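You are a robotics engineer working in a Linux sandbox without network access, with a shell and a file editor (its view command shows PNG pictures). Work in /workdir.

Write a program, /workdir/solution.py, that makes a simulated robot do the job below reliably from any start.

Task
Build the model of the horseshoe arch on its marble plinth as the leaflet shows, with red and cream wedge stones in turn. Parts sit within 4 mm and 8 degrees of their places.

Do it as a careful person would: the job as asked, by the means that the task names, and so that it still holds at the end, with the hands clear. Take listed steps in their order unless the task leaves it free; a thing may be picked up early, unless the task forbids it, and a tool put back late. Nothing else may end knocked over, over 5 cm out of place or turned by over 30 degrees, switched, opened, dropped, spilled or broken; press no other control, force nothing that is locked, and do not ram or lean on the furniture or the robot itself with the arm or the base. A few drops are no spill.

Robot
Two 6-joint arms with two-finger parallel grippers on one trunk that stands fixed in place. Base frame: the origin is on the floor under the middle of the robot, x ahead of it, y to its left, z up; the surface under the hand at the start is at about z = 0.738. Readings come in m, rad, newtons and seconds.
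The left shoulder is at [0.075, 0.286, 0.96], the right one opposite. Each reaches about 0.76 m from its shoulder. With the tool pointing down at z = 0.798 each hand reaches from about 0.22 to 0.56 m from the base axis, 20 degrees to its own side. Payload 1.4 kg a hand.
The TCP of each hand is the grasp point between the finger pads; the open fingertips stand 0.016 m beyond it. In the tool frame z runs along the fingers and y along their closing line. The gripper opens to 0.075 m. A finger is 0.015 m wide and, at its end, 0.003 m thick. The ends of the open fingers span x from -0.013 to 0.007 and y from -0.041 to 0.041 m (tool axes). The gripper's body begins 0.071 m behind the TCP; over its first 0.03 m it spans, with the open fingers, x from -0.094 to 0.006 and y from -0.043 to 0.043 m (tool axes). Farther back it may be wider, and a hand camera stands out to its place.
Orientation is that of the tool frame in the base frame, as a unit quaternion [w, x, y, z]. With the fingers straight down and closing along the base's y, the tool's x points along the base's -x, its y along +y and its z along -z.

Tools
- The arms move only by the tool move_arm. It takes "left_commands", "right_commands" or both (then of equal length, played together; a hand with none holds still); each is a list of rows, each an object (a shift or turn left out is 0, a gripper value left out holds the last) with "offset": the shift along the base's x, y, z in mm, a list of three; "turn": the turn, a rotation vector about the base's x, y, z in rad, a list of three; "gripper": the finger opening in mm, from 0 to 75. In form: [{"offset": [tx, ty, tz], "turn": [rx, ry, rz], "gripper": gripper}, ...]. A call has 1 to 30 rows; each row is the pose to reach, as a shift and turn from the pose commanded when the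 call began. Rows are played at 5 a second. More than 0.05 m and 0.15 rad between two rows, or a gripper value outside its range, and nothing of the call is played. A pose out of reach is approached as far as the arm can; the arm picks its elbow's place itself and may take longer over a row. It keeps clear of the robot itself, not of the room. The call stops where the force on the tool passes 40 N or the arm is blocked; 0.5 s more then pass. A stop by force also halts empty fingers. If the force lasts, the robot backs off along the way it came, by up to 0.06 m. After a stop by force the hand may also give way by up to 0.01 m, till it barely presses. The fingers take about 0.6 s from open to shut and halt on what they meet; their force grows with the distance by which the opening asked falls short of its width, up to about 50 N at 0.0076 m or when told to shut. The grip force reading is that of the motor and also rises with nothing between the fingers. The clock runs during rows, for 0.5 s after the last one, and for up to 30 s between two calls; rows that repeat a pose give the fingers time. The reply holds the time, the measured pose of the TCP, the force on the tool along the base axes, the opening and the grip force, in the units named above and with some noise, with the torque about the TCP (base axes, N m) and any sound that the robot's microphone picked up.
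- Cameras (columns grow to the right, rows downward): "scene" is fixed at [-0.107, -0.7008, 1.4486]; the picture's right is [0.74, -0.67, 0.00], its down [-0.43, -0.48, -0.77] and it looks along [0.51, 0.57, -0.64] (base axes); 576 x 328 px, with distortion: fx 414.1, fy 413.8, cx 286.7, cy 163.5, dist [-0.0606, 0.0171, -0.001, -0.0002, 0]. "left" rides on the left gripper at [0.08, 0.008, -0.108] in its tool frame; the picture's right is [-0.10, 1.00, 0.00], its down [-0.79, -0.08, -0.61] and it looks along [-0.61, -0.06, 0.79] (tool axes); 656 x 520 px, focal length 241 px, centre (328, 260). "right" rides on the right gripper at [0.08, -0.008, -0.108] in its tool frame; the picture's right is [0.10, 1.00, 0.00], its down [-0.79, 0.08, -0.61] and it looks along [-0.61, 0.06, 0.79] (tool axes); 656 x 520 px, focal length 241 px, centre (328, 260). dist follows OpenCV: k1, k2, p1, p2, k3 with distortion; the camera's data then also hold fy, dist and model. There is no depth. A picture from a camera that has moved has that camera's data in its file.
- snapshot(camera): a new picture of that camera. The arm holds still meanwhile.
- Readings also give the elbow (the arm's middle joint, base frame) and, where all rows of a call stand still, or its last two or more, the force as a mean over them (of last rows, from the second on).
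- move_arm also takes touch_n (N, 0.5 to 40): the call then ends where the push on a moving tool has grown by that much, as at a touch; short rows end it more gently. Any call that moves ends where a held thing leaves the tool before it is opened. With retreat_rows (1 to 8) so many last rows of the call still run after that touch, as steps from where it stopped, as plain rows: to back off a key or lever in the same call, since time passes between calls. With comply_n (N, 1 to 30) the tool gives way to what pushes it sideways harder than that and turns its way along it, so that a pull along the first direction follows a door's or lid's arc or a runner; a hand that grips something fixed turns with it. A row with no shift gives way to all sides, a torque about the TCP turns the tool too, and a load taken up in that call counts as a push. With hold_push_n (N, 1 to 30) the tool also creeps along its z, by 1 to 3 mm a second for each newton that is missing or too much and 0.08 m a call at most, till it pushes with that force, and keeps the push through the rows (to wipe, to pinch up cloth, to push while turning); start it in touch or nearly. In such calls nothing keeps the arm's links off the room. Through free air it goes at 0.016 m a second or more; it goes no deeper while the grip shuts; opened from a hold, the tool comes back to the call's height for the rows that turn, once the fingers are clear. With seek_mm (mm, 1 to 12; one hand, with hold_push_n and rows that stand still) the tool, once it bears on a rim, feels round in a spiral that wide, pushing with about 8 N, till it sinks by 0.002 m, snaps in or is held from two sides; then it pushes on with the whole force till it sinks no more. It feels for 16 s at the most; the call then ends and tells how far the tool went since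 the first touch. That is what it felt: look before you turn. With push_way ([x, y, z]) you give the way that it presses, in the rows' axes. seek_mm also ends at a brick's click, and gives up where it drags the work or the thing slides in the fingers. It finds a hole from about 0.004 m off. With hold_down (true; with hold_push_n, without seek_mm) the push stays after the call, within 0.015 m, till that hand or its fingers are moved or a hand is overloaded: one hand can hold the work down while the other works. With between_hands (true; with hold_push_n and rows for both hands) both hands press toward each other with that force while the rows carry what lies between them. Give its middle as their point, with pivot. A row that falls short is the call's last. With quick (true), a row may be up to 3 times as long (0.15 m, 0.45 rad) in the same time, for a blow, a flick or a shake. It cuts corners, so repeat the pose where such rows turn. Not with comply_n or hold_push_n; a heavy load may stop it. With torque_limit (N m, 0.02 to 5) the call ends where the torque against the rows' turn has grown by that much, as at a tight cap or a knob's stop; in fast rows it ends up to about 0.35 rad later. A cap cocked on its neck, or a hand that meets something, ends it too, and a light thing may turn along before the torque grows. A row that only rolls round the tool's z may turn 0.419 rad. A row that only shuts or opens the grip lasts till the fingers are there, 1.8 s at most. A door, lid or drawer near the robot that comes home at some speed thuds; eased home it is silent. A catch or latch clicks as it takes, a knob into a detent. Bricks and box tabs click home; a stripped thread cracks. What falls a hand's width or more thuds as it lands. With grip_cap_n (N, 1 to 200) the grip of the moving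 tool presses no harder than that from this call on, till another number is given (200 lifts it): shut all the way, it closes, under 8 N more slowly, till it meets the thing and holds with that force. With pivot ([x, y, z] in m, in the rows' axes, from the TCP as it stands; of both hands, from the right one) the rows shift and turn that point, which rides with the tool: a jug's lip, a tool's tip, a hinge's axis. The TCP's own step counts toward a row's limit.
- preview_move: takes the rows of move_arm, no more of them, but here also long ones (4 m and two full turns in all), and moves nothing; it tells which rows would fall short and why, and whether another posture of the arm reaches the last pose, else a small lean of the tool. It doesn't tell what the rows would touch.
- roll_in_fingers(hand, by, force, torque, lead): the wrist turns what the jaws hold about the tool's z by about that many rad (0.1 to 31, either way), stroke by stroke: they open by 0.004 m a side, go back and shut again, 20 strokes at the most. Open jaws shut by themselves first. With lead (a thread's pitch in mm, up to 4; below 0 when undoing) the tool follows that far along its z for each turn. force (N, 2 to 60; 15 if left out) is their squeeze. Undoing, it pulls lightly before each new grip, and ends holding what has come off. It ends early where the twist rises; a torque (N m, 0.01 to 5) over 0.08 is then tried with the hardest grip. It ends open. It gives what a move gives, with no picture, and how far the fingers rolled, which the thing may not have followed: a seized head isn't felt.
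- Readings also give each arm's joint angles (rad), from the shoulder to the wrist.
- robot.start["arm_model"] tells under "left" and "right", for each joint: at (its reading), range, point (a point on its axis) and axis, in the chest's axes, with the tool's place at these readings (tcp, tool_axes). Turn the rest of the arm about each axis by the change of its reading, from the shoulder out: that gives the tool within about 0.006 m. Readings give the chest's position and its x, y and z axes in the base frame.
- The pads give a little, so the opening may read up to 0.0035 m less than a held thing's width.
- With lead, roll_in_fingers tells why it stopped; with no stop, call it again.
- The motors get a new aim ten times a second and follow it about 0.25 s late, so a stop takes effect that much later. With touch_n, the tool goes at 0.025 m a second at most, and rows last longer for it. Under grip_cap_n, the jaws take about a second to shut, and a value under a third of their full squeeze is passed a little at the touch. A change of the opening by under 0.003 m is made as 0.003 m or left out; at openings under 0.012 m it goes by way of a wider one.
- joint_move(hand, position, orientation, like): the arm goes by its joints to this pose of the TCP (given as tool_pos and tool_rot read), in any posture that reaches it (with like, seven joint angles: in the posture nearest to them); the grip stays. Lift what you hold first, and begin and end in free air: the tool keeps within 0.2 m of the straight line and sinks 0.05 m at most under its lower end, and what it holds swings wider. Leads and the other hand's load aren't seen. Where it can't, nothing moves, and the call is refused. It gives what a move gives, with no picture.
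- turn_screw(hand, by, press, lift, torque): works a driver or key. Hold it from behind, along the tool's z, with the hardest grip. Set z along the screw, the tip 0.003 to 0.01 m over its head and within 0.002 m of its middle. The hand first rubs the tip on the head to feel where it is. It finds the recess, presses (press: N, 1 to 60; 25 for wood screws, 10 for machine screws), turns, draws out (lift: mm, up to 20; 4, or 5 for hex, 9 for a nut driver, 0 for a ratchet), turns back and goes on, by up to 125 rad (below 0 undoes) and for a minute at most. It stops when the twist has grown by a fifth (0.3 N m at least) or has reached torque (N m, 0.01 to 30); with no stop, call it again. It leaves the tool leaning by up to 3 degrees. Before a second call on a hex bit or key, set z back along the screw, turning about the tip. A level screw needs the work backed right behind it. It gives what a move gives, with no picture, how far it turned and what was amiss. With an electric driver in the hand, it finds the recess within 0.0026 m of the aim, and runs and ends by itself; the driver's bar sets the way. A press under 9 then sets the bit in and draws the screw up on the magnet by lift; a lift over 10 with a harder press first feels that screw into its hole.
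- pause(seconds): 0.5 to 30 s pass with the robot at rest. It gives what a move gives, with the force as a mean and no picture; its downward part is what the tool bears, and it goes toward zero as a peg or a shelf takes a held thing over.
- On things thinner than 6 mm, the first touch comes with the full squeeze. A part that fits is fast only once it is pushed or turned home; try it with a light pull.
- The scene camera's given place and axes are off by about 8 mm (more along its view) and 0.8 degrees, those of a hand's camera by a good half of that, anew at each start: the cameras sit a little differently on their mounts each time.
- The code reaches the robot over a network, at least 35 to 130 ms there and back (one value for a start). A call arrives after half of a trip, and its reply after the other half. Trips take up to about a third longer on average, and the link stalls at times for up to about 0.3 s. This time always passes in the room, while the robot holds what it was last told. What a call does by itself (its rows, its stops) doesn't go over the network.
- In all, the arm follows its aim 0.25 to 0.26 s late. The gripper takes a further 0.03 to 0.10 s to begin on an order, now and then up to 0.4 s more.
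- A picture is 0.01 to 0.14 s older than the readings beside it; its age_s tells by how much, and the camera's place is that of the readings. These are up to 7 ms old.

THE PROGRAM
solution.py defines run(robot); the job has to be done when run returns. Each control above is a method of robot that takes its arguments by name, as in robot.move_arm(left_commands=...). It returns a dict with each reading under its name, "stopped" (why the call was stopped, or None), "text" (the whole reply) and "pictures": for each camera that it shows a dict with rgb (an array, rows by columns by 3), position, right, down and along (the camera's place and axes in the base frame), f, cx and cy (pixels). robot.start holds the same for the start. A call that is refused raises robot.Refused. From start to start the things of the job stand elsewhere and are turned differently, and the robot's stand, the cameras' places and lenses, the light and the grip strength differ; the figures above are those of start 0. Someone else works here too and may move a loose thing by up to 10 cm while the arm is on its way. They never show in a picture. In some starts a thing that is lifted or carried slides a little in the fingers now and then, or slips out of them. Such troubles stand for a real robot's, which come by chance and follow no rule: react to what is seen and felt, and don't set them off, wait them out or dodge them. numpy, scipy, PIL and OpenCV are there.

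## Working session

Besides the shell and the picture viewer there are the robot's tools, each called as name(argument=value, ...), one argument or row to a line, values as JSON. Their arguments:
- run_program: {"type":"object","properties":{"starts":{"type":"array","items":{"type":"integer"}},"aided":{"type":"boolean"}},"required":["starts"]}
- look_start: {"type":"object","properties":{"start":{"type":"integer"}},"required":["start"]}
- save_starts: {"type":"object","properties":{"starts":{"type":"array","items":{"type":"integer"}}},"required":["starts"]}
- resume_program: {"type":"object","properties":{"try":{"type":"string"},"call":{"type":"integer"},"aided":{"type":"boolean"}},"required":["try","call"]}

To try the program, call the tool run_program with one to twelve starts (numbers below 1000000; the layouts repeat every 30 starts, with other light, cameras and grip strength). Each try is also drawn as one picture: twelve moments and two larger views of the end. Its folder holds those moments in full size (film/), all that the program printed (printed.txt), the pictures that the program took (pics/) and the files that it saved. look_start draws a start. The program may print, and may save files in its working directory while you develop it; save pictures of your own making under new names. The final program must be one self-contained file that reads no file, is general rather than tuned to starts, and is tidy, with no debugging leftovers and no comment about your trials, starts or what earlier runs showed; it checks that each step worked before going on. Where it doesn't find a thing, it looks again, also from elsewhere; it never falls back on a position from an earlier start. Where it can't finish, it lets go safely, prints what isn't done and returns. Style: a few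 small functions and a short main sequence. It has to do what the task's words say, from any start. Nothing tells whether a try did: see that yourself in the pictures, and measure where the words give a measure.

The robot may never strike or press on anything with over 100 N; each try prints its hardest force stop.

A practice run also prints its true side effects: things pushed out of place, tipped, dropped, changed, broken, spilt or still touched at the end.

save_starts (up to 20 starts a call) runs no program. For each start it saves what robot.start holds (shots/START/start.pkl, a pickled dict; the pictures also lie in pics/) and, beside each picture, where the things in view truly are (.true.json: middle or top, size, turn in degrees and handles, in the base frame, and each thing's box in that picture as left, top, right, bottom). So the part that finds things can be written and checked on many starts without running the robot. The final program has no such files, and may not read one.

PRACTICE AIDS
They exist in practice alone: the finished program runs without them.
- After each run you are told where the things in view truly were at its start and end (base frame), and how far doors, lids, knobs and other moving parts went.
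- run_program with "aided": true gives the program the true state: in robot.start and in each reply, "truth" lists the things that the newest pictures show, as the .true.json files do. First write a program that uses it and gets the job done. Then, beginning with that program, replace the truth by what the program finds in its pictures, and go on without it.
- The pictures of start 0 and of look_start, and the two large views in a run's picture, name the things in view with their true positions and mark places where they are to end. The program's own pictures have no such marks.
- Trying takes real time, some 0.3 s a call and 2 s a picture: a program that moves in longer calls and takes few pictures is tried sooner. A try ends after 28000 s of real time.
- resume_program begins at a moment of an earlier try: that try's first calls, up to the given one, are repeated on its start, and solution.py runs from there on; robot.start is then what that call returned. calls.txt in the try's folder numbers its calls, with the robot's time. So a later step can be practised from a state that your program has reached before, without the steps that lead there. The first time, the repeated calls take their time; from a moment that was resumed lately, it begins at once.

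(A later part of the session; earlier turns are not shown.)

```bash
cd /workdir; cat dev/src/60_acting.py
```

```text
# ---------------------------------------------------------------- moving an arm

GRIP_FORCE = 25
DITHER = np.array([10, 12, -13, 11, 10, 10]) * 1e-3  # joint swings that just overcome the friction
SLIDE = (5, 0.5, 5, 40, 200, 40)  # how a part may shift between the pads


class Arm(ArmModel):
    """Moves an arm to true poses."""

    def __init__(self, robot, belief, hand):
        super().__init__(belief, hand, robot.start)
        self.robot, self.command, self.goal = robot, tool_pose(robot.start, hand), self.pose()
        self.trim = np.zeros((2, 3))  # the shift and turn that make up for what the arm falls short
        self.load, self.parked = None, False
        self.failures = []  # tool poses at which a step did not work
        self.rest = self.socket @ pose(turn=self.side * Z) @ pose((0.25, 0, 0.07), -0.2 * Y) @ POINTING_DOWN

    def play(self, poses, opening=None, **options):
        """Commands poses as they are read; a stop raises a Setback."""
        for first in range(0, len(poses), 30):
            some = poses[first:first + 30]
            grip = {} if opening is None else {"gripper": float(min(opening / MM, 75))}
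            rows = [{"offset": (shift / MM).tolist(), "turn": turn.tolist(), **grip}
                    for shift, turn in zip(*step_to(self.command, some))]
            try:
                reply = self.robot.move_arm(**{self.hand + "_commands": rows}, **options)
            except self.robot.Refused as refusal:
                raise Setback(f"a move was refused: {refusal}") from refusal
            reached = tool_pose(reply, self.hand)
            self.read(reached)
            self.width, self.command, self.parked = reply[self.hand + "_width"], some[-1], False
            if reply["stopped"] or norm(step_to(reached, self.command)[0]) > 0.025:
                self.command, self.goal = reached, self.pose()
                raise Setback(reply["stopped"] or "the arm fell short")

    def posture(self, T):
        q = self.joints_for(moved(T, *self.trim))
        return q - sag(self.side, q.reshape(-1, 6).mean(0))

    def follow(self, postures, goal, opening=None):
        self.goal = goal
        limited = postures.clip(LOWEST + (0, 0, -0.05, 0, 0, 0), HIGHEST)
        self.play(self.socket @ link_poses(self.side, limited)[:, -1], opening)

    def glide(self, T, step=0.008, dither=0.45, settle=0.0):
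        """Moves straight to T.  Dither on the way and fading dither at the end unstick the joints."""
        shift, turn = step_to(self.goal, T)
        count = int(max(norm(shift) / step, norm(turn) / 0.06)) + 1
        fading = np.linspace(settle, 0, int(12 * settle) + 1)
        share = np.r_[np.arange(1, count + 1) / count, np.ones(len(fading))][:, None]
        swing = np.r_[np.full(count, dither), fading] * (-1) ** np.arange(len(share))
        self.follow(self.posture(moved(self.goal, share * shift, share * turn)) + np.outer(swing, DITHER), T)

    def travel(self, T, room, opening=None):
        """Moves to T round whatever is in the way, and slowly where it comes near."""
        balls = finger_balls(self.width, opening or self.width)[::3]
        if self.load:
            points = self.load.kind.shape.skin
            points = apply(self.load.relative(), points[::len(points) // 60])
            balls = np.r_[balls, np.c_[points, np.zeros(len(points))]]
        way = route(self, room, solve_joints(self.side, inv(self.socket) @ self.command), self.posture(T), balls)
        if way is None:
            raise Setback("there is no free way for the arm")
        fine = np.concatenate([np.linspace(a, b, 50) for a, b in zip(way, way[1:])])
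        links = self.links(fine)
        strides = room.clearance(links[1:], balls, 0.05).clip(min=0.006) * 0.8
        shifts, turns = (norm(step, axis=1) for step in step_to(links[:-1, -1], links[1:, -1]))
        rows = np.r_[0, np.max([shifts / strides, turns / 0.13, np.abs(np.diff(fine, axis=0)).max(1) / 0.17], 0).cumsum()]
        count = int(rows[-1]) + 3
        speed = np.minimum(np.arange(1, count + 1), np.arange(count, 0, -1)).clip(max=3)
        times = speed.cumsum() / speed.sum() * rows[-1]
        self.follow(np.transpose([np.interp(times, rows, joint) for joint in fine.T]), T, opening)

    def open(self, opening):
        if abs(self.width - min(opening, OPEN)) > 3 * MM:
            self.play(np.array([self.command]), opening)

    def shut(self):
        self.play(np.array([self.command] * 3), 0, grip_cap_n=GRIP_FORCE)

    def learn_trim(self):
        self.trim += 0.25 * np.clip(step_to(self.pose(), self.goal), [[-0.003], [-0.015]], [[0.003], [0.015]])
        self.trim *= 0.9


# ---------------------------------------------------------------- looking, taking and leaving

class Hands:
    """What both arms can do, with the help of their cameras."""

    def __init__(self, robot):
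        self.robot, self.world, self.steps = robot, World(), building_steps()
        self.arms = [Arm(robot, self.world.belief, hand) for hand in SIDES]
        self.seats = [seat for step in self.steps for seat in step]
        self.looks = []

    def travel(self, arm, T, opening=None):
        other = self.arms[arm is self.arms[0]]
        if T is not arm.rest:
            self.park(other)
        arm.travel(T, Room(surface(self.world.standing()), arm_surface(other)), opening)

    def park(self, arm):
        if not arm.parked:
            self.travel(arm, arm.rest)
            arm.parked = True

    def look(self, arm):
        view = self.world.observe(arm, self.robot.snapshot(camera=arm.hand)["pictures"][arm.hand])
        if arm.load:
            self.world.belief.loosen(arm.load.slot, (0.15, 0.03, 0.15, 1, 4, 1))
            self.world.realign(view, arm.load, SLIDE)
        return view

    def look_at(self, point, arms=None, ideal=None):
        used = [eye for target, eye in self.looks if norm(target - point) < 0.08]
        arm, T = viewpoint(self.world, arms or self.arms, point, used, ideal)
        self.looks.append((point, (T @ arm.mount)[:3, 3] if arm else point))
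        if arm:
            self.travel(arm, T)
            return self.look(arm)

    def inspect(self, parts, arms=None):
        """Measures seated parts from the front; one that shows from nowhere is lost."""
        world, unseen = self.world, parts
        for attempt in range(4):
            point = np.mean([part.middle() for part in unseen], 0)
            view = self.look_at(point, None if attempt else arms, apply(world.plinth.pose(), (0, -0.25, 0.27)))
            for part in unseen if view else ():
                world.belief.loosen(part.slot, 0.5 * part.seat.doubt)
                world.realign(view, part, 5 * part.seat.doubt)
            unseen = [part for part in unseen if not (view and part.shows())]
            if not unseen:
                return
        self.lose(unseen[-1], f"the {unseen[-1].kind.name} is not on its seat")

    def lose(self, part, why):
        self.world.forget(part)
        self.world.upset = True
        raise Setback(why)

    def check_load(self, arm):
        if arm.width < 12 * MM:
            part, arm.load = arm.load, None
            self.lose(part, f"the {part.kind.name} slipped out of the fingers")

    def steer(self, arm, target, tolerance, tries=2):
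        """Brings the tool to target(), which every picture tells better."""
        for _ in range(tries):
            if leeway(arm.posture(target())) < -0.03:
                raise Setback("the place is out of reach")
            arm.glide(target(), 0.006, settle=1)
            self.look(arm)
            arm.learn_trim()
            shift, turn = step_to(arm.pose(), target())
            if np.hypot(norm(shift * (1, 1, 0.6)), 0.04 * norm(turn)) < tolerance:
                break

    def pick(self, station, choice):
        arm, grasp, width = station.hold(choice)
        part, planned = station.owner, station.owner.pose()
        square, opening = inv(planned) @ station.pose, OPEN if station.wide else width + GAPE

        def target(shift=0 * Z):
            if part not in self.world.parts or not part.kind.near(planned, part.pose(), 0.006, 0.12):
                raise Setback(f"the {part.kind.name} is not where it was")
            upright = part.kind.round and abs(planned[2, 2]) > 0.9
            return moved((moved(planned, (part.pose() - planned)[:3, 3]) if upright else part.pose()) @ square @ grasp, shift)

        self.travel(arm, target(station.shifts[0]), opening)
        self.look(arm)
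        way_out = [target(shift) for shift in station.shifts[-2::-1]]
        if part.share > 0.5 and (part.match or 0) < FAIR_MATCH:
            self.lose(part, f"the {part.kind.name} does not show where it was")
        try:
            arm.glide(way_out[-1], settle=0.6)
            self.steer(arm, target, (1.1 if part.kind is FOOT else 1.8) * MM)
            held = inv(arm.pose()) @ target() @ inv(grasp)
            arm.shut()
            if not -5 * MM < arm.width - width < (25 if station.wide else 4) * MM:
                arm.open(opening)
                self.lose(part, f"the fingers did not close on the {part.kind.name}")
            shift, turn = step_to(inv(grasp), held)
            doubt = (3, 1, 3, 150, 50, 150) if station.wide else (0.7, 0.3, 0.7, 12, 20, 12)
            part.attach(arm, moved(inv(grasp), shift * (1, 0, 1), turn * Y), doubt, PINCH)
            arm.load, part.seat = part, None
        finally:
            for T in way_out:
                arm.glide(T)
        self.check_load(arm)
        self.look(arm)

    def part_in(self, seat):
        return next((part for part in self.world.parts if part.seat is seat), None)

    def target_of(self, seat):
        """A seat's pose in the plinth's frame; the panel follows the springers, the stones the panel."""
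        if seat.kind is TYMPANUM:
            right, left = (apply(self.part_in(s).relative(), -0.02 * X)[1] for s in self.steps[3])
            return moved(seat.local, (right + left) / 2 * Y, (right - left) / 0.104 * Z)
        if seat.kind in STONES:
            panel = self.steps[4][0]
            return self.part_in(panel).relative() @ inv(panel.local) @ seat.local
        return seat.local

    def place(self, station, choice):
        """Brings the held part to a seat or to a stop on the table, and lets go once it is there."""
        arm, grasp, _ = station.hold(choice)
        part, seat, plinth = arm.load, station.owner, self.world.plinth
        part.local = part.local @ inv(grasp @ part.relative())  # the same pose, as the plan sees it

        def target(shift):
            self.check_load(arm)
            goal = plinth.pose() @ self.target_of(seat) if seat else station.pose
            if not part.kind.near(goal, station.pose, 0.008, 0.1):
                raise Setback("the plinth was moved")
            if not part.kind.near(part.relative(), inv(grasp), 0.003, 0.1):
                raise Setback(f"the {part.kind.name} slid in the fingers")
            return moved(goal, shift) @ inv(part.relative())

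        self.travel(arm, target(station.shifts[0]))
        self.look(arm)
        way_out = [target(shift) for shift in station.shifts[-2::-1]]
        try:
            if seat:
                self.insert(arm, station, target)
            else:
                arm.glide(target(station.shifts[-1]), 0.005, settle=0.5)
            self.check_load(arm)
            arm.open(arm.width + GAPE - 2 * MM)
            arm.load, part.seat, part.judged_from = None, seat, np.inf
            if seat:
                part.attach(plinth, self.target_of(seat), seat.doubt)
            else:
                part.attach(None, station.pose, 1.5 * ON_TABLE)
        finally:
            for T in way_out:
                arm.glide(T)
        view = self.look(arm)
        if seat:
            self.world.realign(view, part, 4 * seat.doubt)
            if not (part.kind.round and part.shows()):
                self.inspect([part] if part.kind.round else self.arch(), [arm])

    def arch(self):
        """The seated parts that can still be knocked out of place."""
        seats = self.seats[8:] if self.part_in(self.seats[8]) else self.steps[3]
        return [part for part in map(self.part_in, seats) if part]

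    def insert(self, arm, station, target):
        """Takes the held part onto its rod or into its groove; where it stops short, aims anew."""
        aim, home = station.shifts[1:]
        way, axes = unit(aim - home), self.world.plinth.pose()[:3, :3]
        for aside in np.array([0 * Y, 0 * Y, Y, -Y, 2 * Y, -2 * Y]) @ axes.T * MM:
            self.steer(arm, lambda: target(aim + aside), 1.3 * MM)
            if norm(aim - home) < 0.02:
                if self.advance_to(arm, target, home + aside, way, station.owner.slack):
                    return
            elif self.advance_to(arm, target, aim + aside - 0.012 * way, way, 3.5 * MM) \
                    and self.advance_to(arm, target, home, way, station.owner.slack):
                return
        raise Setback(f"the {station.kind.name} did not go in")

    def advance_to(self, arm, target, shift, way, slack):
        """Moves in against the way, gently; gives whether the part got to the shift."""
        beyond = 0
        for _ in range(3):
            T = target(shift - beyond * way)
            arm.glide(T, max(1.5 * MM, norm(step_to(arm.goal, T)[0]) / 20), settle=0.5)
            self.look(arm)
            short = step_to(target(shift) @ pose(PINCH), arm.pose() @ pose(PINCH))[0]
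            if short @ way < slack and norm(short) < slack + 3 * MM:
                return True
            if short @ way > 5 * MM and beyond:
                break
            beyond += 1 * MM
        return False

    def carry(self, parts, seats):
        """Does the next pick or place that brings one of the parts to a seat, or else aside."""
        stations, choices = plan_transfer(self.world, self.arms, parts, seats)
        if stations:
            held = parts[0].parent in self.arms
            try:
                (self.place if held else self.pick)(stations[held], choices[0])
            except Setback:
                arm, grasp, _ = stations[held].hold(choices[0])
                arm.failures.append(stations[held].pose @ grasp)
                raise
        return bool(stations)

    def set_aside(self, part, depth=3):
        """Moves a part to a free spot, and before it whatever keeps the hand from it."""
        if part.parent in self.arms or self.carry([part], []):
            return self.carry([part], [])
        return depth and not part.seat and self.make_room(part, depth - 1)

    def make_room(self, part, depth=3):
        others = blockers(self.world, self.arms, part)
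        arm = min(self.arms, key=lambda arm: norm(arm.socket[:3, 3] - part.middle()))
        lane = part.middle() + np.outer(np.linspace(0, 0.25, 50), unit(arm.socket[:3, 3] - part.middle()))
        self.world.reserved += [lane + 0.03 * Y, lane - 0.03 * Y] * bool(others)
        return any(self.set_aside(other, depth) for other in others)

    def push_home(self, part):
        """Pushes a low stone that stands out back against the panel, with shut fingers."""
        home = self.world.plinth.pose() @ self.target_of(part.seat)
        out = home[:3, 2] * (1, 1, 0)
        others = Room(surface(thing for thing in self.world.standing() if thing is not part))
        station = Station(OUTER_FACE, home, self.arms, others, (0.025 * out, 0 * out)).check()
        if np.isinf(station.costs.min()):
            return False
        arm, grasp, _ = station.hold(station.costs.min(2).argmin())
        arm.failures.append(home @ grasp)  # should it be needed again, another way is tried

        def target(gap):
            return moved(self.world.plinth.pose() @ self.target_of(part.seat) @ grasp, gap * out)

        self.travel(arm, moved(target(0.03), 0.01 * Z), 1 * MM)
        self.look(arm)
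        self.steer(arm, lambda: target(0.015), 1.5 * MM)
        try:
            arm.glide(target(-1.5 * MM), 1 * MM, settle=0.5)
        finally:
            arm.glide(target(0.03))
        self.inspect(self.arch(), [arm])
        return True

    def pull_rod(self, x, shift):
        """Takes the rod at x low down and draws it by the shift, and the plinth with it."""
        world = self.world

        def rod():
            return world.plinth.pose() @ pose(x * X)

        station = Station(ROD, rod(), self.arms, Room(surface(world.standing())), (0.1 * Z, 0 * Z)).check()
        station.costs += Station(ROD, moved(rod(), shift), self.arms, Room(surface(world.loose() + [world.leaflet])),
                                 (0.1 * Z, 0 * Z)).check().costs
        if np.isinf(station.costs.min()):
            return False
        arm, grasp, width = station.hold(station.costs.min(2).argmin())
        self.travel(arm, moved(rod() @ grasp, (ROD_TOP * MM + 0.03 - grasp[2, 3]) * Z), width + GAPE)
        above = arm.goal
        self.look(arm)
        try:
            self.steer(arm, lambda: rod() @ grasp, 1.5 * MM)
            arm.shut()
            end = moved(arm.goal, shift)
            arm.glide(end, 0.003)
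            arm.glide(moved(end, step_to(arm.pose(), end)[0] * (1, 1, 0)), 0.002)
            arm.glide(moved(end, step_to(end, arm.pose())[0] * (1, 1, 0)), 0.002)
        finally:
            arm.open(width + GAPE)
            arm.glide(moved(arm.goal, (above - arm.goal)[2, 3] * Z))
        axis = unit(rod()[:3, 3] + shift - apply(world.plinth.pose(), -x * X)) * np.sign(x)
        world.plinth.attach(None, pose(rod()[:3, 3] + shift - x * axis, np.arctan2(axis[1], axis[0]) * Z), 4 * ON_TABLE)
        self.look(arm)
        return True


# ---------------------------------------------------------------- the job

class Builder(Hands):
    def __init__(self, robot):
        super().__init__(robot)
        self.stand = None  # the plinth's pose when its reach was last checked
        self.pushes = 0

    def survey(self):
        """Finds the plinth and the leaflet, and learns both arms' errors from them."""
        world = self.world
        for arm in self.arms:
            arm.open(OPEN)
        for y in (0.01, -0.01, -0.35, 0.35, -0.15, 0.15, -0.55, 0.55) * 2:
            if not world.plinth:
                self.look_at(np.array([0.5, y, TABLE]), [self.arms[y < 0]])
        if not world.plinth:
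            raise Setback("the plinth was not found")
        for arm in sorted(self.arms, key=lambda arm: arm.parked):
            for i, (x, y) in enumerate([(0, 0), (0, 0), (0, 0), (0, 0.2), (0.15, 0.2), (-0.15, 0.2)] * 2):
                if i < 3 or arm.rough() or not world.leaflet:
                    self.look_at(apply(world.plinth.pose(), (x, y, 0.07)), [arm])
        if not world.leaflet:
            raise Setback("the leaflet, which the arms have to avoid, was not found")

    def search(self):
        """Looks round until every part is accounted for, or the whole table has been seen twice."""
        world, tried = self.world, []
        sights = list(world.cells[[290, 70, 290, 70, 180, 180, 340, 20], [55, 55, 130, 130, 45, 125, 90, 90]]) * 2
        while world.missing() and sights:
            unsure = [part for part in world.loose() if not part.confirmed()
                      and part.kind in world.missing() and tried.count(part) < 2]
            if unsure:
                hand = min(self.arms, key=lambda arm: arm.parked).pose()[:3, 3]
                tried.append(min(unsure, key=lambda part: norm(part.middle() - hand)))
                self.look_at(tried[-1].middle())
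            else:
                self.look_at(np.r_[(world.lost_at or sights).pop(0)[:2], TABLE + 0.015])
            world.upset |= len(sights) <= 8
        for part in world.loose():
            if not part.confirmed():
                world.forget(part)
        world.lost_at.clear()
        world.expected = {kind: min(count, sum(part.kind is kind for part in world.parts))
                          for kind, count in STOCK.items()}
        world.ground = world.ground or [*apply(world.plinth.pose(), PLINTH.shape.pieces[0])[:, :2],
                                        *(part.middle()[:2] for part in world.parts)]

    def draw_plinth_near(self):
        """If a seat is out of reach, shifts the plinth, by less than 5 cm and 30 degrees."""
        world = self.world
        goal = plan_stand(world, self.arms, free_grasps(self.steps))
        if goal is not None:
            world.reserved = [sweep(world.plinth.pose(), goal)]
            for part in in_the_way(world, world.reserved[0]):
                self.set_aside(part)
            for _ in range(6):
                shifts = {x: apply(goal, x * X) - apply(world.plinth.pose(), x * X) for x in (ROD_X * MM, -ROD_X * MM)}
                x = max(shifts, key=lambda x: norm(shifts[x]))
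                if norm(shifts[x]) < 0.007 or not self.pull_rod(x, shifts[x] * min(1, 0.035 / norm(shifts[x]))):
                    break
        world.reserved = []

    def fetch_shut_in(self):
        """Brings out the parts that the growing model would keep the hands from."""
        world = self.world
        for part in world.loose():
            last = max(i for i, seat in enumerate(self.seats) if seat.kind is part.kind)
            model = [apply(world.plinth.pose() @ seat.local, seat.kind.shape.skin) for seat in self.seats[:last]]
            bare = surface([world.plinth, world.leaflet])
            if part in world.parts and (cost_to_take(self.arms, part, np.concatenate([bare, *model]))
                                        > cost_to_take(self.arms, part, bare) + 2):
                self.set_aside(part)

    def prepare(self):
        """Makes sure that all parts are known and, each time the plinth stands anew, within reach."""
        world = self.world
        if not world.leaflet:
            self.survey()
        self.search()
        if self.stand is None or not PLINTH.near(self.stand, world.plinth.pose(), 0.01, 0.1):
            self.draw_plinth_near()
            self.fetch_shut_in()
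            self.stand = world.plinth.pose()

    def sits(self, seat):
        part = self.part_in(seat)
        angle = 0.045 if seat.kind is SPRINGER and part in self.arch() else 0.11
        return bool(part) and seat.kind.near(part.relative(), seat.local, 3 * MM, angle)

    def open_seats(self):
        """The seats that the first unfinished step still has to fill."""
        return next(filter(None, ([seat for seat in step if not self.sits(seat)] for step in self.steps)), [])

    def mend(self, seats):
        """Pushes back a low stone, or takes off what was built on top of a seat that needs work."""
        for seat in seats:
            part = self.part_in(seat)
            if part and seat in self.steps[5] + self.steps[6] and self.pushes < 6:
                if 1.5 * MM < apply(inv(self.target_of(seat)), part.relative()[:3, 3])[2] < 0.012:
                    self.pushes += 1
                    if self.push_home(part):
                        return True
        step = next(i for i, step in enumerate(self.steps) if seats[0] in step)
        above = [part for later in self.steps[step + 1:] for part in map(self.part_in, later) if part]
        return bool(above) and self.set_aside(above[-1])

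    def advance(self):
        """Does one more move toward the finished model; gives False when none is left to do."""
        self.looks.clear()
        held = [arm.load for arm in self.arms if arm.load]
        for part in held:
            self.check_load(part.parent)
        if not held:
            self.prepare()
            for arm in sorted(self.arms, key=lambda arm: arm.parked):
                if not self.open_seats():
                    self.inspect(self.arch(), [arm])
        seats = self.open_seats()
        if not held and (not seats or self.mend(seats)):
            return bool(seats)
        parts = held or [part for part in map(self.part_in, seats) if part][:1] or self.world.loose(seats[0].kind)
        seats = [seat for seat in seats if self.part_in(seat) in (None, *parts)]
        if parts and seats and parts[0].kind is seats[0].kind and self.carry(parts, seats):
            return True
        return self.set_aside(held[0]) if held else any(self.make_room(part) for part in parts)


def run(robot):
    builder, setbacks = Builder(robot), 0
    for _ in range(200):
        try:
            if setbacks > 30 or not builder.advance():
                break
        except Setback as setback:
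            setbacks += 1
            print("Trying again:", setback)
    left = [seat.kind.name for seat in builder.seats if not builder.sits(seat)]
    print("Not in place: " + ", ".join(left) if left else "The arch is built.")
```

```bash
cd /workdir; cat dev/src/10_geometry.py dev/src/20_parts.py
```

```text
"""Builds the model of the horseshoe arch on its plinth.

The hand cameras match edge models of the parts to the pictures.  One Kalman filter holds
the poses of all things together with the errors of the arms.  Each part is then carried to
its seat, if need be by way of a free spot on the table, and every step is checked by sight.
Lengths are in metres, except in the tables of shapes, which are in millimetres.
"""
from copy import copy
from itertools import product

import cv2
import numpy as np
from numpy.linalg import inv, norm
from scipy.spatial import ConvexHull, cKDTree
from scipy.spatial.transform import Rotation

MM = 0.001
TABLE = 0.738  # The world frame is tied to the table top; the arms' height above it is estimated.
X, Y, Z = np.eye(3)
RANDOM = np.random.default_rng(0)


class Setback(Exception):
    """A step did not work; the scene has to be looked at and planned anew."""


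# ---------------------------------------------------------------- geometry

def pose(place=(0, 0, 0), turn=(0, 0, 0)):
    """4x4 transforms from positions and rotation vectors, which may be stacked."""
    place, turn = np.broadcast_arrays(np.asarray(place, float), np.asarray(turn, float))
    T = np.zeros(place.shape[:-1] + (4, 4))
    matrices = Rotation.from_rotvec(turn.reshape(-1, 3).copy()).as_matrix()
    T[..., :3, :3], T[..., :3, 3], T[..., 3, 3] = matrices.reshape(place.shape + (3,)), place, 1
    return T


def spins(axis, count, span=2 * np.pi):
    return pose(turn=np.outer(np.arange(count) * span / count, axis))


def apply(T, points):
    return np.asarray(points) @ np.swapaxes(T[..., :3, :3], -1, -2) + (
        T[:3, 3] if T.ndim == 2 else T[..., None, :3, 3])


def moved(T, shift, turn=(0, 0, 0)):
    """T shifted, and turned about its own origin, along the axes of its parent."""
    result = pose(turn=turn) @ T + pose(shift) - np.eye(4)
    result[..., :3, 3] = T[..., :3, 3] + shift
    return result


def step_to(A, B):
    """The shift and turn that take pose A to pose B."""
    turn = Rotation.from_matrix(B[..., :3, :3] @ np.swapaxes(A[..., :3, :3], -1, -2))
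    return B[..., :3, 3] - A[..., :3, 3], turn.as_rotvec()


def unit(v):
    return v / np.maximum(norm(v, axis=-1, keepdims=True), 1e-12)


def turn_onto(a, b):
    """The shortest turn that takes direction a to direction b."""
    axis = np.cross(a, b)
    return unit(axis if norm(axis) > 1e-9 else Y) * np.arctan2(norm(axis), np.dot(a, b))


def grid(*axes):
    return np.stack(np.meshgrid(*axes, indexing="ij"), -1).reshape(-1, len(axes)).astype(float)


def span(reach, step):
    return np.arange(-round(reach / step), round(reach / step) + 1) * step


# ---------------------------------------------------------------- shapes

def lathe(profile, x=0, sides=36):
    """The rings of a round body with the given (radius, height) profile."""
    a = np.arange(sides) * 2 * np.pi / sides
    return np.array([np.c_[x + r * np.cos(a), r * np.sin(a), 0 * a + z] for r, z in profile]) * MM


def prism(profile, front, back):
    """The two rings of a prism with the given (x, z) profile."""
    x, z = np.array(profile, float).T
    return np.array([np.c_[x, 0 * x + y, z] for y in (front, back)]) * MM


def box(x, y, z):
    return prism([(x[0], z[0]), (x[1], z[0]), (x[1], z[1]), (x[0], z[1])], *y)


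def body_edges(rings):
    """Each edge of a body as its two ends and the normals of the faces that meet there."""
    ahead, axis = np.roll(rings, -1, 1), unit(rings[-1].mean(0) - rings[0].mean(0))
    sense = np.sign(np.cross(rings[0], ahead[0]).sum(0) @ axis)
    walls = sense * unit(np.cross(ahead[:-1] - rings[:-1], rings[1:] - rings[:-1]))
    cap = np.broadcast_to(axis, walls[:1].shape)
    faces = np.concatenate([-cap, walls, cap])
    around = np.stack([rings, ahead, faces[:-1], faces[1:]], 2)
    along = np.stack([rings[:-1], rings[1:], walls, np.roll(walls, 1, 1)], 2)
    return np.concatenate([around, along]).reshape(-1, 4, 3)


def line_on(points, normal):
    """The edges of a line that is drawn on a face."""
    normals = np.broadcast_to(normal, points[1:].shape)
    return np.stack([points[:-1], points[1:], normals, normals], 1)


def skin(corners, spacing):
    """Points spread over the convex hull of the corners."""
    triangles = corners[ConvexHull(corners).simplices]
    areas = norm(np.cross(*np.swapaxes(triangles[:, 1:] - triangles[:, :1], 0, 1)), axis=1)
    picks = RANDOM.choice(len(areas), int(areas.sum() / spacing ** 2), p=areas / areas.sum())
    return np.einsum("ij,ijk->ik", RANDOM.dirichlet([1, 1, 1], len(picks)), triangles[picks])


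class Shape:
    """Points on the edges of a thing, and the convex pieces that it fills."""

    def __init__(self, bodies, lines=(), pieces=None, spacing=3 * MM):
        edges = np.concatenate([body_edges(body) for body in bodies] + list(lines))
        counts = np.ceil(norm(edges[:, 1] - edges[:, 0], axis=1) / spacing).astype(int)
        share = np.concatenate([(np.arange(n) + 0.5) / n for n in counts])[:, None]
        edges = np.repeat(edges, counts, 0)
        self.points = edges[:, 0] * (1 - share) + edges[:, 1] * share
        self.tangents, self.normals = unit(edges[:, 1] - edges[:, 0]), edges[:, 2:]
        fold = (edges[:, 2] * edges[:, 3]).sum(1)
        self.sharp = (fold < 0.9) | (fold > 0.99999)
        self.pieces = [piece.reshape(-1, 3) for piece in pieces or bodies]
        self.planes = [np.unique(ConvexHull(p).equations.round(6), axis=0) for p in self.pieces]
        self.corners = np.concatenate(self.pieces)
        self.skin = np.concatenate([self.points] + [skin(p, spacing) for p in self.pieces])
        self.middle = (self.points.min(0) + self.points.max(0)) / 2
        self.radius = norm(self.corners - self.middle, axis=1).max()

    def hides(self, eye, points, margin):
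        """Which of the points this shape, grown by the margin, hides from the eye."""
        rays = points - eye
        nearest = np.clip(rays @ (self.middle - eye) / (rays * rays).sum(1), 0, 1)
        close = norm(eye + rays * nearest[:, None] - self.middle, axis=1) < self.radius + margin
        hidden = np.zeros(len(points), bool)
        for planes in self.planes if close.any() else ():
            slope = rays[close] @ planes[:, :3].T + 1e-12
            cut = (margin - planes[:, :3] @ eye - planes[:, 3]) / slope
            enters = np.where(slope < 0, cut, 0).max(1).clip(min=0)
            hidden[close] |= enters < np.where(slope > 0, cut, 1).min(1).clip(max=1)
        return hidden

    def edges_seen(self, eye):
        """Indices of the edge points that show from the eye."""
        facing = np.einsum("ijk,ik->ij", self.normals, unit(eye - self.points))
        seen = np.flatnonzero((facing.prod(1) < 0) | self.sharp & (facing.min(1) > 0.12))
        return seen[~self.hides(eye, self.points[seen], -0.4 * MM)]


# ---------------------------------------------------------------- the kit

ROD_X, ROD_TOP, PLINTH_TOP = 72, 160, 22
ARCH_CENTRE, STONE_RADIUS = 27.5, 74.1  # above the tympanum's foot; of a wedge's middle
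PINCH = np.array([-0.5, 0, 11]) * MM  # the point of the tool frame that is put on a part's grip
POINTING_DOWN = pose(turn=np.pi * Y)


class Kind:
    """A kind of thing: its shape and colour, how it can lie and how it can be held.

    likes:  turns that leave it looking the same
    downs:  its directions that can point down on the table, the usual one first
    grips:  (point between the pads, closing direction, width, cost); those that cost
            2 or more only serve to bring it to a better place on the table
    """

    def __init__(self, name, shape, colour="pale", likes=spins(Z, 1), downs=(-Z,), grips=()):
        self.name, self.shape, self.colour, self.likes = name, shape, colour, likes
        self.round = len(likes) > 2
        self.clearness = {"teal": 0.75, "black": 0.9}.get(colour, 1)  # dark things show fewer edges
        self.rests = [self.resting(unit(np.array(down, float))) for down in downs]
        grasps = [(pose(np.multiply(point, MM), turn_onto(Y, closing)) @ lean @ POINTING_DOWN
                   @ flip @ pose(-PINCH), width * MM, cost)
                  for point, closing, width, cost in grips
                  for lean, flip in product(spins(Y, 60), spins(Z, 1 if len(likes) > 1 else 2))]
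        self.grasps, self.widths, self.costs = (np.array([g[i] for g in grasps]) for i in range(3))

    def offset(self, A, B):
        """The distance and the angle between two poses of it, as far as they can be told apart."""
        angle = (norm(turn_onto(A[:3, 2], B[:3, 2])) if self.round
                 else norm(step_to(A @ self.likes, B)[1], axis=1).min())
        return norm(apply(A, self.shape.middle) - apply(B, self.shape.middle)), angle

    def near(self, A, B, distance, angle):
        return np.all(np.less(self.offset(A, B), (distance, angle)))

    def held_by(self, grasp, width):
        """This kind with one more grasp: the one by which a hand holds it now."""
        closing = np.abs(self.grasps[self.costs < 2, :3, 1] @ grasp[:3, 1]).max()
        kind = copy(self)
        kind.grasps, kind.widths = np.r_[self.grasps, [grasp]], np.r_[self.widths, width]
        kind.costs = np.r_[self.costs, 1.5 if self.round or closing > 0.985 else 3]
        return kind

    def resting(self, down):
        """The pose in which it lies on the table over the origin with that direction down."""
        T = pose(turn=turn_onto(down, -Z))
        x, y, _ = apply(T, self.shape.middle)
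        return moved(T, [-x, -y, TABLE - apply(T, self.shape.corners)[:, 2].min()])


def bore(height):
    rims = lathe([(3.3, 0), (3.3, height)], sides=16)
    return [line_on(np.r_[rim, rim[:1]], normal) for rim, normal in zip(rims, (-Z, Z))]


def turned_part(name, profile, width, heights, downs):
    grips = [((0, 0, z), Y, width, 0.1 * i) for i, z in enumerate(heights)]
    shape = Shape([lathe(profile)], bore(profile[-1][1]))
    return Kind(name, shape, likes=spins(Z, 24), downs=downs, grips=grips)


def springer():
    side = np.array([(23, 0), (23, 36), (-16.4, 36), (-16.9, 29), (-18.3, 22), (-20.7, 15),
                     (-24, 8), (-32, 8), (-32, 0)])
    pieces = [prism(side[i], -15, 15) for i in ([0, 1, 2, 4], [0, 4, 6], [0, 6, 7, 8])]
    grips = [((1, 0, 20), Y, 30, 0), ((2, 0, 28), Y, 30, 0.3), ((3, 0, 31), X, 40.5, 1.5)]
    return Kind("springer block", Shape([prism(side, -15, 15)], bore(36), pieces),
                downs=(-Z, Y, -Y, X, Z, (-28, 0, 15.6)), grips=grips)


def tympanum():
    def disc(radius):
        low = np.arcsin(ARCH_CENTRE / radius)
        a = np.linspace(-low, np.pi + low, 40)
        return np.c_[radius * np.cos(a), ARCH_CENTRE + radius * np.sin(a)]

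    bodies = [prism(disc(61.4), -18.45, -15.9), prism(disc(55), -15.9, 15.9),
              prism(disc(61.4), 15.9, 18.45)]
    borders = [line_on(ring, face) for ring, face in zip(prism(disc(56.7), -18.45, 18.45), (-Y, Y))]
    grips = [((0, 0, 58), Y, 36.9, 0), ((0, 0, 70), Y, 36.9, 0.4)]
    return Kind("tympanum panel", Shape(bodies, borders), "teal", spins(Z, 2), (-Z, Y), grips)


def wedge(name, colour):
    side = [(-9.4, -19.45), (9.4, -19.45), (16.3, 19.45), (-16.3, 19.45)]
    grips = [((0, 0, 4), Y, 30, 0), ((0, 0, 9), Y, 30, 0.2)]
    for s in (1, -1):
        grips += [((5 * s, 0, 11), Y, 30, 0.5), ((8 * s, 0, 14), Y, 30, 1), ((3 * s, 0, 0), Z, 38.9, 2),
                  ((3 * s, 0, 0), -Z, 38.9, 2)]
    return Kind(name, Shape([prism(side, -15, 15)]), colour, spins(Z, 2),
                ((38.9, 0, -6.9), -Z, Y, Z), grips)


FOOT = turned_part("column foot", [(19.6, 0), (19.6, 7.6), (14.5, 16)], 38.5, (7.5, 8.7, 9.8), (-Z, Z))
SHAFT = turned_part("column shaft", [(11.8, 0), (11.8, 70)], 24, (53, 60), (-Z, X))
CAPITAL = turned_part("column capital", [(13.8, 0), (20.75, 12.7), (20.75, 24)], 41, (15, 18), (-Z, Z))
SPRINGER, TYMPANUM = springer(), tympanum()
RED, CREAM = wedge("red wedge stone", "red"), wedge("cream wedge stone", "pale")
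STONES = (RED, CREAM)
STOCK = {TYMPANUM: 1, FOOT: 2, SHAFT: 2, CAPITAL: 2, SPRINGER: 2, RED: 5, CREAM: 4}
PLINTH = Kind("marble plinth", colour="black", likes=spins(Z, 2), shape=Shape(
    [box((-129.7, 129.7), (-49.3, 49.3), (0, 21))]  # the bevel makes it look lower than it is
    + [lathe([(3, 21), (3, ROD_TOP - 4), (1, ROD_TOP)], x, 16) for x in (ROD_X, -ROD_X)]))
ROD = Kind("rod", PLINTH.shape, likes=spins(Z, 24),
           grips=[((0, 0, z), Y, 16, z / 40) for z in (35, 45, 55, 65, 75, 88)])
OUTER_FACE = Kind("outer face of a stone", RED.shape, likes=spins(Z, 2), grips=[((0, 0, 26), Y, 0, 0)])
LEAFLET = Kind("leaflet", Shape(
    [], [line_on(np.array([(-97, -210.4, 5), (-97, 210.4, 5), (53.7, 210.4, 265.6),
                           (53.7, -210.4, 265.6), (-97, -210.4, 5)]) * MM, (-0.75 ** 0.5, 0, 0.5))],
    [prism([(-97, 0), (-97, 5), (53.7, 265.6), (97, 0)], -210.4, 210.4)], spacing=8 * MM))


class Seat:
    """A part's place in the plinth's frame, and the ways to bring it there.

    ways:   the part's shifts from the seat on arrival, while aiming and at release, and a cost
    doubt:  how far it may shift and turn once it is let go
    slack:  how far short of the release it may stop and still end up in its place
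    """

    def __init__(self, kind, place, turn, ways, doubt, slack):
        self.kind, self.local = kind, pose(np.multiply(place, MM), turn)
        self.ways = [(np.array(shifts) * MM, cost) for shifts, cost in ways]
        self.doubt, self.slack = np.array(doubt), slack * MM


def rod_seat(kind, side, z):
    above = (ROD_TOP + 5 - z) * Z
    gaps = (2, 20, 35, 48, 60) if kind is FOOT else (1,)  # the rod may bar the palm
    ways = [([above + 12 * Z, above, gap * Z], 0.03 * gap) for gap in gaps]
    doubt = (0.2, 0.2, 0.3, 3, 3, 0 if kind.round else 30)
    return Seat(kind, (side * ROD_X, 0, z), (side < 0) * np.pi * Z, ways, doubt, 4 if kind.round else 2.5)


def stone_seat(kind, lean, centre):
    out = np.array([np.sin(lean), 0, np.cos(lean)])
    up = np.sign(lean) * np.cross(out, Y)
    steep = abs(lean) < 0.5  # such a stone slides home by its own weight
    last = [11 * out + 3 * up, (3 if steep else 0.3) * out + 0.8 * up]
    ways = [([14 * out + rise * Z, *last], cost) for rise, cost in ((30 if steep else 16, 0), (8, 1))]
    return Seat(kind, centre * Z + STONE_RADIUS * out, lean * Y, ways, (1, 0.7, 1, 15, 25, 25), 2 if steep else 1.3)


def building_steps():
    """The seats in the leaflet's order; those of one step may be filled in any order."""
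    steps, z = [], PLINTH_TOP
    for kind, height in ((FOOT, 16), (SHAFT, 70), (CAPITAL, 24), (SPRINGER, 8)):
        steps.append([rod_seat(kind, side, z) for side in (1, -1)])
        z += height
    steps.append([Seat(TYMPANUM, z * Z, 0 * Z, [([44 * Z, 33 * Z, 0 * Z], 0)], (0.6, 0.6, 0.4, 4, 4, 12), 2.5)])
    for i, kind in enumerate((RED, CREAM, RED, CREAM, RED)):
        steps.append([stone_seat(kind, np.radians(lean), z + ARCH_CENTRE)
                      for lean in sorted({80 - 20 * i, 20 * i - 80}, reverse=True)])
    return steps


# ---------------------------------------------------------------- the robot's build

SIDES = {"left": 1, "right": -1}
LOWEST = np.array([-2.583, -1.535, 0.35, -1.535, 0.035, -2.059])
HIGHEST = np.array([3.019, 2.059, 3.054, 1.535, 3.106, 2.059])
SHOULDER, UPPER_ARM, FOREARM, CROOK, WRIST = 0.02, 0.264, 0.25224, 0.24018, 0.074
TCP = np.array([0.044, 0, 0.1663])
WEIGHTS = [((0, 0, 0.13), 13.7), ((-0.05, 0, 0.12), 9.3), ((-0.03, 0, 0.06), 4.4),
           ((0, 0, 0.035), 3.9), ((0, 0, 0.08), 5.9)]  # where each link's weight acts, and N
GIVE = np.array([0, 0.55, 0.55, 6, 6, 0]) * 1e-3  # rad per N m that the motors do not see
OPEN = 75 * MM
FINGER_SIDE = np.array([(5.5, 16, 3.5), (-6, 16, 3.5), (-18, 3, 4), (-35, -15, 6), (-51, -28, 8),
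                        (-95, -51, 10), (-95, -70, 20), (5.5, -70, 26), (5.5, -46, 25)])  # x, z, thick
FINGERS = {s: Shape([prism(FINGER_SIDE[:, :2], 0, s * FINGER_SIDE[:, 2])], spacing=0.02)
           for s in (1, -1)}
PALM = Shape([box((-94, 12), (-65, 65), (-200, -66))], spacing=0.02)
FINGER_OUTLINE = np.array([(4, 59.8, -42.1), (4, 46.1, -9.4), (5, 40.6, 16.5), (5, 37.8, 15.6),
                           (-6, 37.9, 16.5), (-18, 38, 3.7), (-48, 40.4, -26.5)]) * MM
OPEN_HAND = Kind("open hand", Shape(
    [], [line_on(FINGER_OUTLINE * (1, s, 1), X) for s in (1, -1)], PALM.pieces[:1], 2 * MM))


def link_poses(side, q):
    """The poses of the six links and of the tool, seen from the arm's base."""
    places = [(0, 0, 0), SHOULDER * X, UPPER_ARM * Z, (-0.06, 0, 0.245), WRIST * Z, (0, 0, 0), TCP]
    angles = (q - np.pi / 2 * np.eye(6)[4]) @ np.eye(6, 7)
    links = pose(places, joint_axes(side) * angles[..., None])
    for i in range(1, 7):
        links[..., i, :, :] = links[..., i - 1, :, :] @ links[..., i, :, :]
    return links


def joint_axes(side):
    return np.array([-side * Z, Y, Y, Y, -side * X, -side * Z, 0 * Z])


def solve_joints(side, T):
    """Joint angles for tool poses seen from the arm's base; out of reach the elbow is straight."""
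    x, z = T[..., :3, 0], T[..., :3, 2]
    wrist = T[..., :3, 3] - T[..., :3, :3] @ TCP
    heading = np.arctan2(wrist[..., 1], wrist[..., 0])
    c, s = np.cos(heading), np.sin(heading)
    pitch = np.arctan2(z[..., 0] * c + z[..., 1] * s, z[..., 2]) % (2 * np.pi)
    swing = np.arcsin(np.clip(z[..., 1] * c - z[..., 0] * s, -1, 1))
    out = np.hypot(wrist[..., 0], wrist[..., 1]) - SHOULDER - WRIST * np.sin(pitch)
    up = wrist[..., 2] - WRIST * np.cos(pitch)
    stretch = (out ** 2 + up ** 2 - UPPER_ARM ** 2 - FOREARM ** 2) / (2 * UPPER_ARM * FOREARM)
    elbow = np.arccos(np.clip(stretch, -1, 1))
    lift = np.arctan2(out, up) - np.arctan2(FOREARM * np.sin(elbow), UPPER_ARM + FOREARM * np.cos(elbow))
    unrolled = np.stack([np.cos(pitch) * c, np.cos(pitch) * s, -np.sin(pitch)], -1)
    roll = np.arctan2((np.cross(unrolled, x) * z).sum(-1), (unrolled * x).sum(-1))
    return np.stack([-side * heading, lift, elbow + CROOK, pitch - lift - elbow - CROOK,
                     np.pi / 2 + side * swing, -side * roll], -1)


def sag(side, q):
    """How far the arm's weight bends each joint beyond its reading."""
    links = link_poses(side, q)
    axes = np.einsum("ijk,ik->ij", links[:6, :3, :3], joint_axes(side)[:6])
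    torque = np.zeros(6)
    for i, (centre, weight) in enumerate(WEIGHTS, 2):
        levers = apply(links[i - 1], centre) - links[:i, :3, 3]
        torque[:i] += (np.cross(levers, -weight * Z) * axes[:i]).sum(1)
    return torque * GIVE + 0.002 * np.tanh(torque / 0.05)
```

```bash
cd /workdir; cat dev/src/30_belief.py
```

```text
# ---------------------------------------------------------------- what is known, and how well

class Belief:
    """One Gaussian over the errors of everything that is estimated, in slots of six."""

    def __init__(self, slots=56):
        self.mean, self.cov = np.zeros(6 * slots), np.zeros((6 * slots, 6 * slots))
        self.free = list(np.arange(6 * slots).reshape(-1, 6))

    def claim(self, sigma=0):
        slot = self.free.pop(0)
        self.reset(slot, sigma)
        return slot

    def release(self, slot):
        self.reset(slot, 0)
        self.free.append(slot)

    def reset(self, slot, sigma):
        self.mean[slot] = self.cov[slot] = self.cov[:, slot] = 0
        self.loosen(slot, sigma)

    def loosen(self, slot, sigma):
        """Adds doubt, given in mm and mrad."""
        self.cov[slot, slot] += (np.asarray(sigma) * 1e-3) ** 2

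    def root(self):
        """A matrix that turns unit noise into errors with this covariance."""
        used = np.flatnonzero(self.cov.diagonal())
        values, vectors = np.linalg.eigh(self.cov[np.ix_(used, used)])
        root = np.zeros((len(self.mean), len(used)))
        root[used] = vectors * np.sqrt(values.clip(min=0))
        return root


class Frame:
    """An estimated pose that rides on a parent; with no parent it stands in the world."""

    def __init__(self, belief, local, sigma, parent=None):
        self.belief, self.slot = belief, belief.claim()
        self.attach(parent, local, sigma)

    def attach(self, parent, local, sigma, pivot=None):
        self.parent, self.local = parent, local
        self.pivot = local[:3, 3] if pivot is None else pivot
        self.belief.reset(self.slot, sigma)

    def relative(self):
        error = self.belief.mean[self.slot]
        T = pose(turn=error[3:])
        T[:3, 3] = self.pivot + error[:3] - T[:3, :3] @ self.pivot
        return T @ self.local

    def pose(self):
        return self.parent.pose() @ self.relative() if self.parent else self.relative()

    def motion(self):
        """The world twist (shift, turn) of this frame for each number in the belief."""
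        above = self.parent.pose() if self.parent else np.eye(4)
        J = self.parent.motion() if self.parent else np.zeros((6, len(self.belief.mean)))
        axes = above[:3, :3]
        J[:3, self.slot[:3]] = J[3:, self.slot[3:]] = axes
        J[:3, self.slot[3:]] = np.cross(apply(above, self.pivot), axes.T).T
        return J


class Thing(Frame):
    def __init__(self, belief, kind, local, sigma, parent=None):
        super().__init__(belief, local, sigma, parent)
        self.kind = kind
        self.seat = None
        self.match, self.share = None, 0  # how well and how much of it the last picture showed
        self.judged_from = np.inf  # the distance from which its kind was last told
        self.seen_from = []

    def middle(self):
        return apply(self.pose(), self.kind.shape.middle)

    def shows(self):
        return self.share > 0.3 and (self.match or 0) > GOOD_MATCH

    def confirmed(self):
        return any(norm(eye - self.seen_from[0]) > 0.04 for eye in self.seen_from)


def camera_pose(picture):
    axes = np.column_stack([picture[axis] for axis in ("right", "down", "along")])
    return pose(picture["position"], Rotation.from_matrix(axes).as_rotvec())


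def tool_pose(reply, hand):
    turn = Rotation.from_quat(np.roll(reply[hand + "_tool_rot"], -1))
    return pose(reply[hand + "_tool_pos"], turn.as_rotvec())


class ArmModel:
    """Where an arm and its camera truly are, given the readings."""

    def __init__(self, belief, hand, start):
        self.belief, self.hand, self.side = belief, hand, SIDES[hand]
        self.socket = pose((0.06, 0.3 * self.side, 0.96))
        self.base = Frame(belief, self.socket, (4, 4, 10, 10, 10, 10))
        self.offsets, self.slack = belief.claim(25), belief.claim()
        self.mount = inv(tool_pose(start, hand)) @ camera_pose(start["pictures"][hand])
        self.camera = Frame(belief, self.mount, (3.5, 3.5, 3.5, 5, 5, 5), self)
        self.outline = Thing(belief, OPEN_HAND, np.eye(4), (0.1, 0.1, 0.1, 1, 1, 1), self)
        self.width = start[hand + "_width"]
        self.read(tool_pose(start, hand))
        self.pictured_at, self.cache = self.q, (None, None)

    def read(self, tool):
        self.q = solve_joints(self.side, inv(self.socket) @ tool)

    def note_picture(self, picture):
        """Takes the posture from a picture; the play and the small errors are new each time."""
        self.read(camera_pose(picture) @ inv(self.mount))
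        self.belief.reset(self.slack, (2, 1, 1, 1.3, 1.3, 1.5))
        travel, self.pictured_at = np.sqrt(norm(self.q - self.pictured_at)), self.q
        self.belief.loosen(self.offsets, 0.4 * travel)
        self.belief.loosen(self.base.slot, 0.15 * travel)

    def rough(self):
        """Whether no picture has told the arm's errors yet."""
        J = self.camera.motion()[3:5]
        return np.trace(J @ self.belief.cov @ J.T) > 0.02 ** 2

    def links(self, q):
        bent = q + sag(self.side, q.reshape(-1, 6)[-1]) + self.belief.mean[self.offsets]
        return self.base.pose() @ link_poses(self.side, bent)

    def links_now(self):
        key = self.q.tobytes() + self.belief.mean.tobytes()
        if key != self.cache[0]:
            self.cache = key, self.links(self.q + self.belief.mean[self.slack])
        return self.cache[1]

    def pose(self):
        return self.links_now()[-1]

    def motion(self):
        J, links = self.base.motion(), self.links_now()[:6]
        axes = np.einsum("ijk,ik->ij", links[:, :3, :3], joint_axes(self.side)[:6])
        J[:, self.offsets] = J[:, self.slack] = np.c_[np.cross(links[:, :3, 3], axes), axes].T
        return J

    def joints_for(self, T):
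        """The readings at which the tool truly has the poses T, the sag left aside."""
        return solve_joints(self.side, inv(self.base.pose()) @ T) - self.belief.mean[self.offsets]

    def blinds(self):
        """The shapes of the hand, with their poses, that block its own camera's view."""
        return [(PALM, self.pose())] + [
            (shape, self.pose() @ pose(s * self.width / 2 * Y)) for s, shape in FINGERS.items()]


# ---------------------------------------------------------------- pictures

CHANNELS = np.float32([[0.3, 0.59, 0.11], [0.8, -0.8, 0], [0.4, 0.4, -0.8]])


def sample(image, pixels, method=cv2.INTER_LINEAR, outside=0):
    pixels = pixels.astype(np.float32)
    return cv2.remap(image, pixels[..., 0], pixels[..., 1], method, borderValue=outside)


class View:
    """A picture of a hand camera, prepared for finding edges and colours in it."""

    def __init__(self, picture, arm):
        self.arm, self.f = arm, picture["f"]
        self.centre = np.array([picture["cx"], picture["cy"]]) - 0.5
        rgb = cv2.GaussianBlur(np.float32(picture["rgb"]), (0, 0), 0.6)
        image = cv2.transform(rgb, CHANNELS)
        usual = np.median(image[:len(image) // 2, :, 0])
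        gain, self.light = np.clip(130 / usual, 1, 2), image[..., 0] / usual
        self.slopes = [cv2.Sobel(image, -1, *way, scale=gain / 8) for way in ((1, 0), (0, 1))]
        self.redness = cv2.GaussianBlur(np.log((rgb[..., 0] + 10) / (rgb[..., 1] + 10)), (0, 0), 0.8)
        self.refresh()

    def refresh(self):
        self.camera = self.arm.camera.pose()
        self.eye = self.camera[:3, 3]

    def project(self, points):
        local = (points - self.eye) @ self.camera[:3, :3]
        return local[..., :2] / local[..., 2:].clip(min=1e-3) * self.f + self.centre

    def shows(self, points):
        return (np.abs(self.project(points) - self.centre) < self.centre - 5).all(-1)

    def within_range(self, points, share=1):
        """Whether points of the table are near and steep enough to tell parts apart there."""
        return norm(points - self.eye, axis=-1) < share * min(0.62, 2 * (self.eye[2] - TABLE))

    def flow(self, points):
        """How the pixels of the points move for each of the six parts of a world twist."""
        local = (points - self.eye) @ self.camera[:3, :3]
        right_down, along = self.camera[:3, :2].T, self.camera[:3, 2]
        shift = (right_down - (local[:, :2] / local[:, 2:])[..., None] * along) * self.f / local[:, 2:, None]
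        return np.concatenate([shift, np.cross(points[:, None], shift)], 2)

    def outline(self, shape, T, blinds, most):
        """Pixels, normals and flow of the edge points in sight, and the share that is in sight."""
        facing = shape.edges_seen(apply(inv(T), self.eye))
        seen = facing[self.shows(apply(T, shape.points[facing]))]
        for blind, back in blinds:
            seen = seen[~blind.hides(apply(back, self.eye), apply(back @ T, shape.points[seen]), 0.3 * MM)]
        share = len(seen) / max(len(facing), 1)
        seen = seen[np.linspace(0, len(seen) - 1, min(len(seen), most)).astype(int)]
        points = apply(T, shape.points[seen])
        flow = self.flow(points)
        along = unit(np.einsum("ijk,ik->ij", flow[..., :3], shape.tangents[seen] @ T[:3, :3].T))
        return self.project(points), along[:, ::-1] * (-1, 1), flow, share

    def slope_across(self, pixels, normals, method=cv2.INTER_CUBIC):
        return sum(sample(self.slopes[i], pixels, method) * normals[:, None, i, None] for i in (0, 1))

    def nearest_edges(self, pixels, normals, reach):
        """For each point, the distance along its normal to the likeliest edge, and its clearness."""
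        steps = span(2.5 * reach + 1, 0.5)
        slope = self.slope_across(pixels[:, None] + normals[:, None] * steps[:, None], normals)
        size = norm(slope, axis=2)
        before, peak, after = size[:, :-2], size[:, 1:-1], size[:, 2:]
        offset = steps[1:-1] + 0.25 * (after - before) / np.maximum(2 * peak - before - after, 1e-6)
        offset += 0.16 * np.sign(slope[:, 1:-1, 0])  # blur pushes an edge toward its dark side
        clearness = np.where((peak >= before) & (peak > after), peak ** 2 / (peak ** 2 + 25), 0)
        best = np.arange(len(pixels)), (clearness * np.exp(-0.5 * (offset / reach) ** 2)
                                        * peak ** 0.3).argmax(1)
        return offset[best] * (clearness[best] > 0), clearness[best]

    def fit(self, pixels, normals, flow, weights, z, reaches):
        """Moves the points, by flow @ z with z of unit prior, onto edges.

        Gives z, its information matrix, and how well an edge bears out each point.
        """
        across = np.einsum("ijk,ij->ik", flow, normals)
        for reach in reaches:
            offset, clearness = self.nearest_edges(pixels + flow @ z, normals, reach)
            wanted = offset + across @ z
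            for _ in range(3):
                miss = (wanted - across @ z) / reach
                trust = weights * clearness / (1 + 2 * miss ** 2) ** 2 / (0.3 * reach) ** 2
                information = across.T * trust @ across + np.eye(len(z))
                z = np.linalg.solve(information, across.T @ (trust * wanted))
        return z, information, clearness * np.exp(-0.5 * ((wanted - across @ z) / 0.7) ** 2)

    def search(self, pixels, normals, flow, weights):
        """Like fit, for points that may be many pixels off: tries out the main ways to move."""
        thin = slice(None, None, len(pixels) // 250 + 1)
        pixels, normals, flow, weights = pixels[thin], normals[thin], flow[thin], weights[thin] * thin.step
        _, sizes, ways = np.linalg.svd(flow.reshape(-1, flow.shape[2]), full_matrices=False)
        sizes, ways = sizes[:12] / np.sqrt(len(pixels)), ways[:12]
        if sizes[0] < 1.2:
            return np.zeros(flow.shape[2])
        flow = flow @ ways.T
        tries = RANDOM.normal(0, 1.3, (int(min(15 * np.prod(1 + sizes[:3]), 4000)), len(ways)))
        tries[:, 3:] = tries[0] = 0
        size = norm(self.slope_across(pixels[:, None] + np.swapaxes(flow @ tries.T, 1, 2), normals,
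                                      cv2.INTER_LINEAR), axis=2)
        starts = [0, *np.argsort(-(size / (size + 8)).mean(0))[:10]]
        reaches = [r for r in (6, 6, 4, 4, 3, 2, 1.5, 1) if r < max(sizes[0], 3.5)]
        fits = [self.fit(pixels, normals, flow, weights, tries[i], reaches) for i in starts]
        return max(fits, key=lambda fit: fit[2].mean() - 0.002 * fit[0] @ fit[0])[0] @ ways


def match(normals, support):
    """How well an outline is borne out, with weight on the direction in which it is worst."""
    shares = (normals @ spins(Z, 6, np.pi)[:, :2, 0].T) ** 4
    by_direction = (support @ shares + 2 * support.mean()) / (shares.sum(0) + 2)
    return (support.mean() + by_direction.min()) / 2
```

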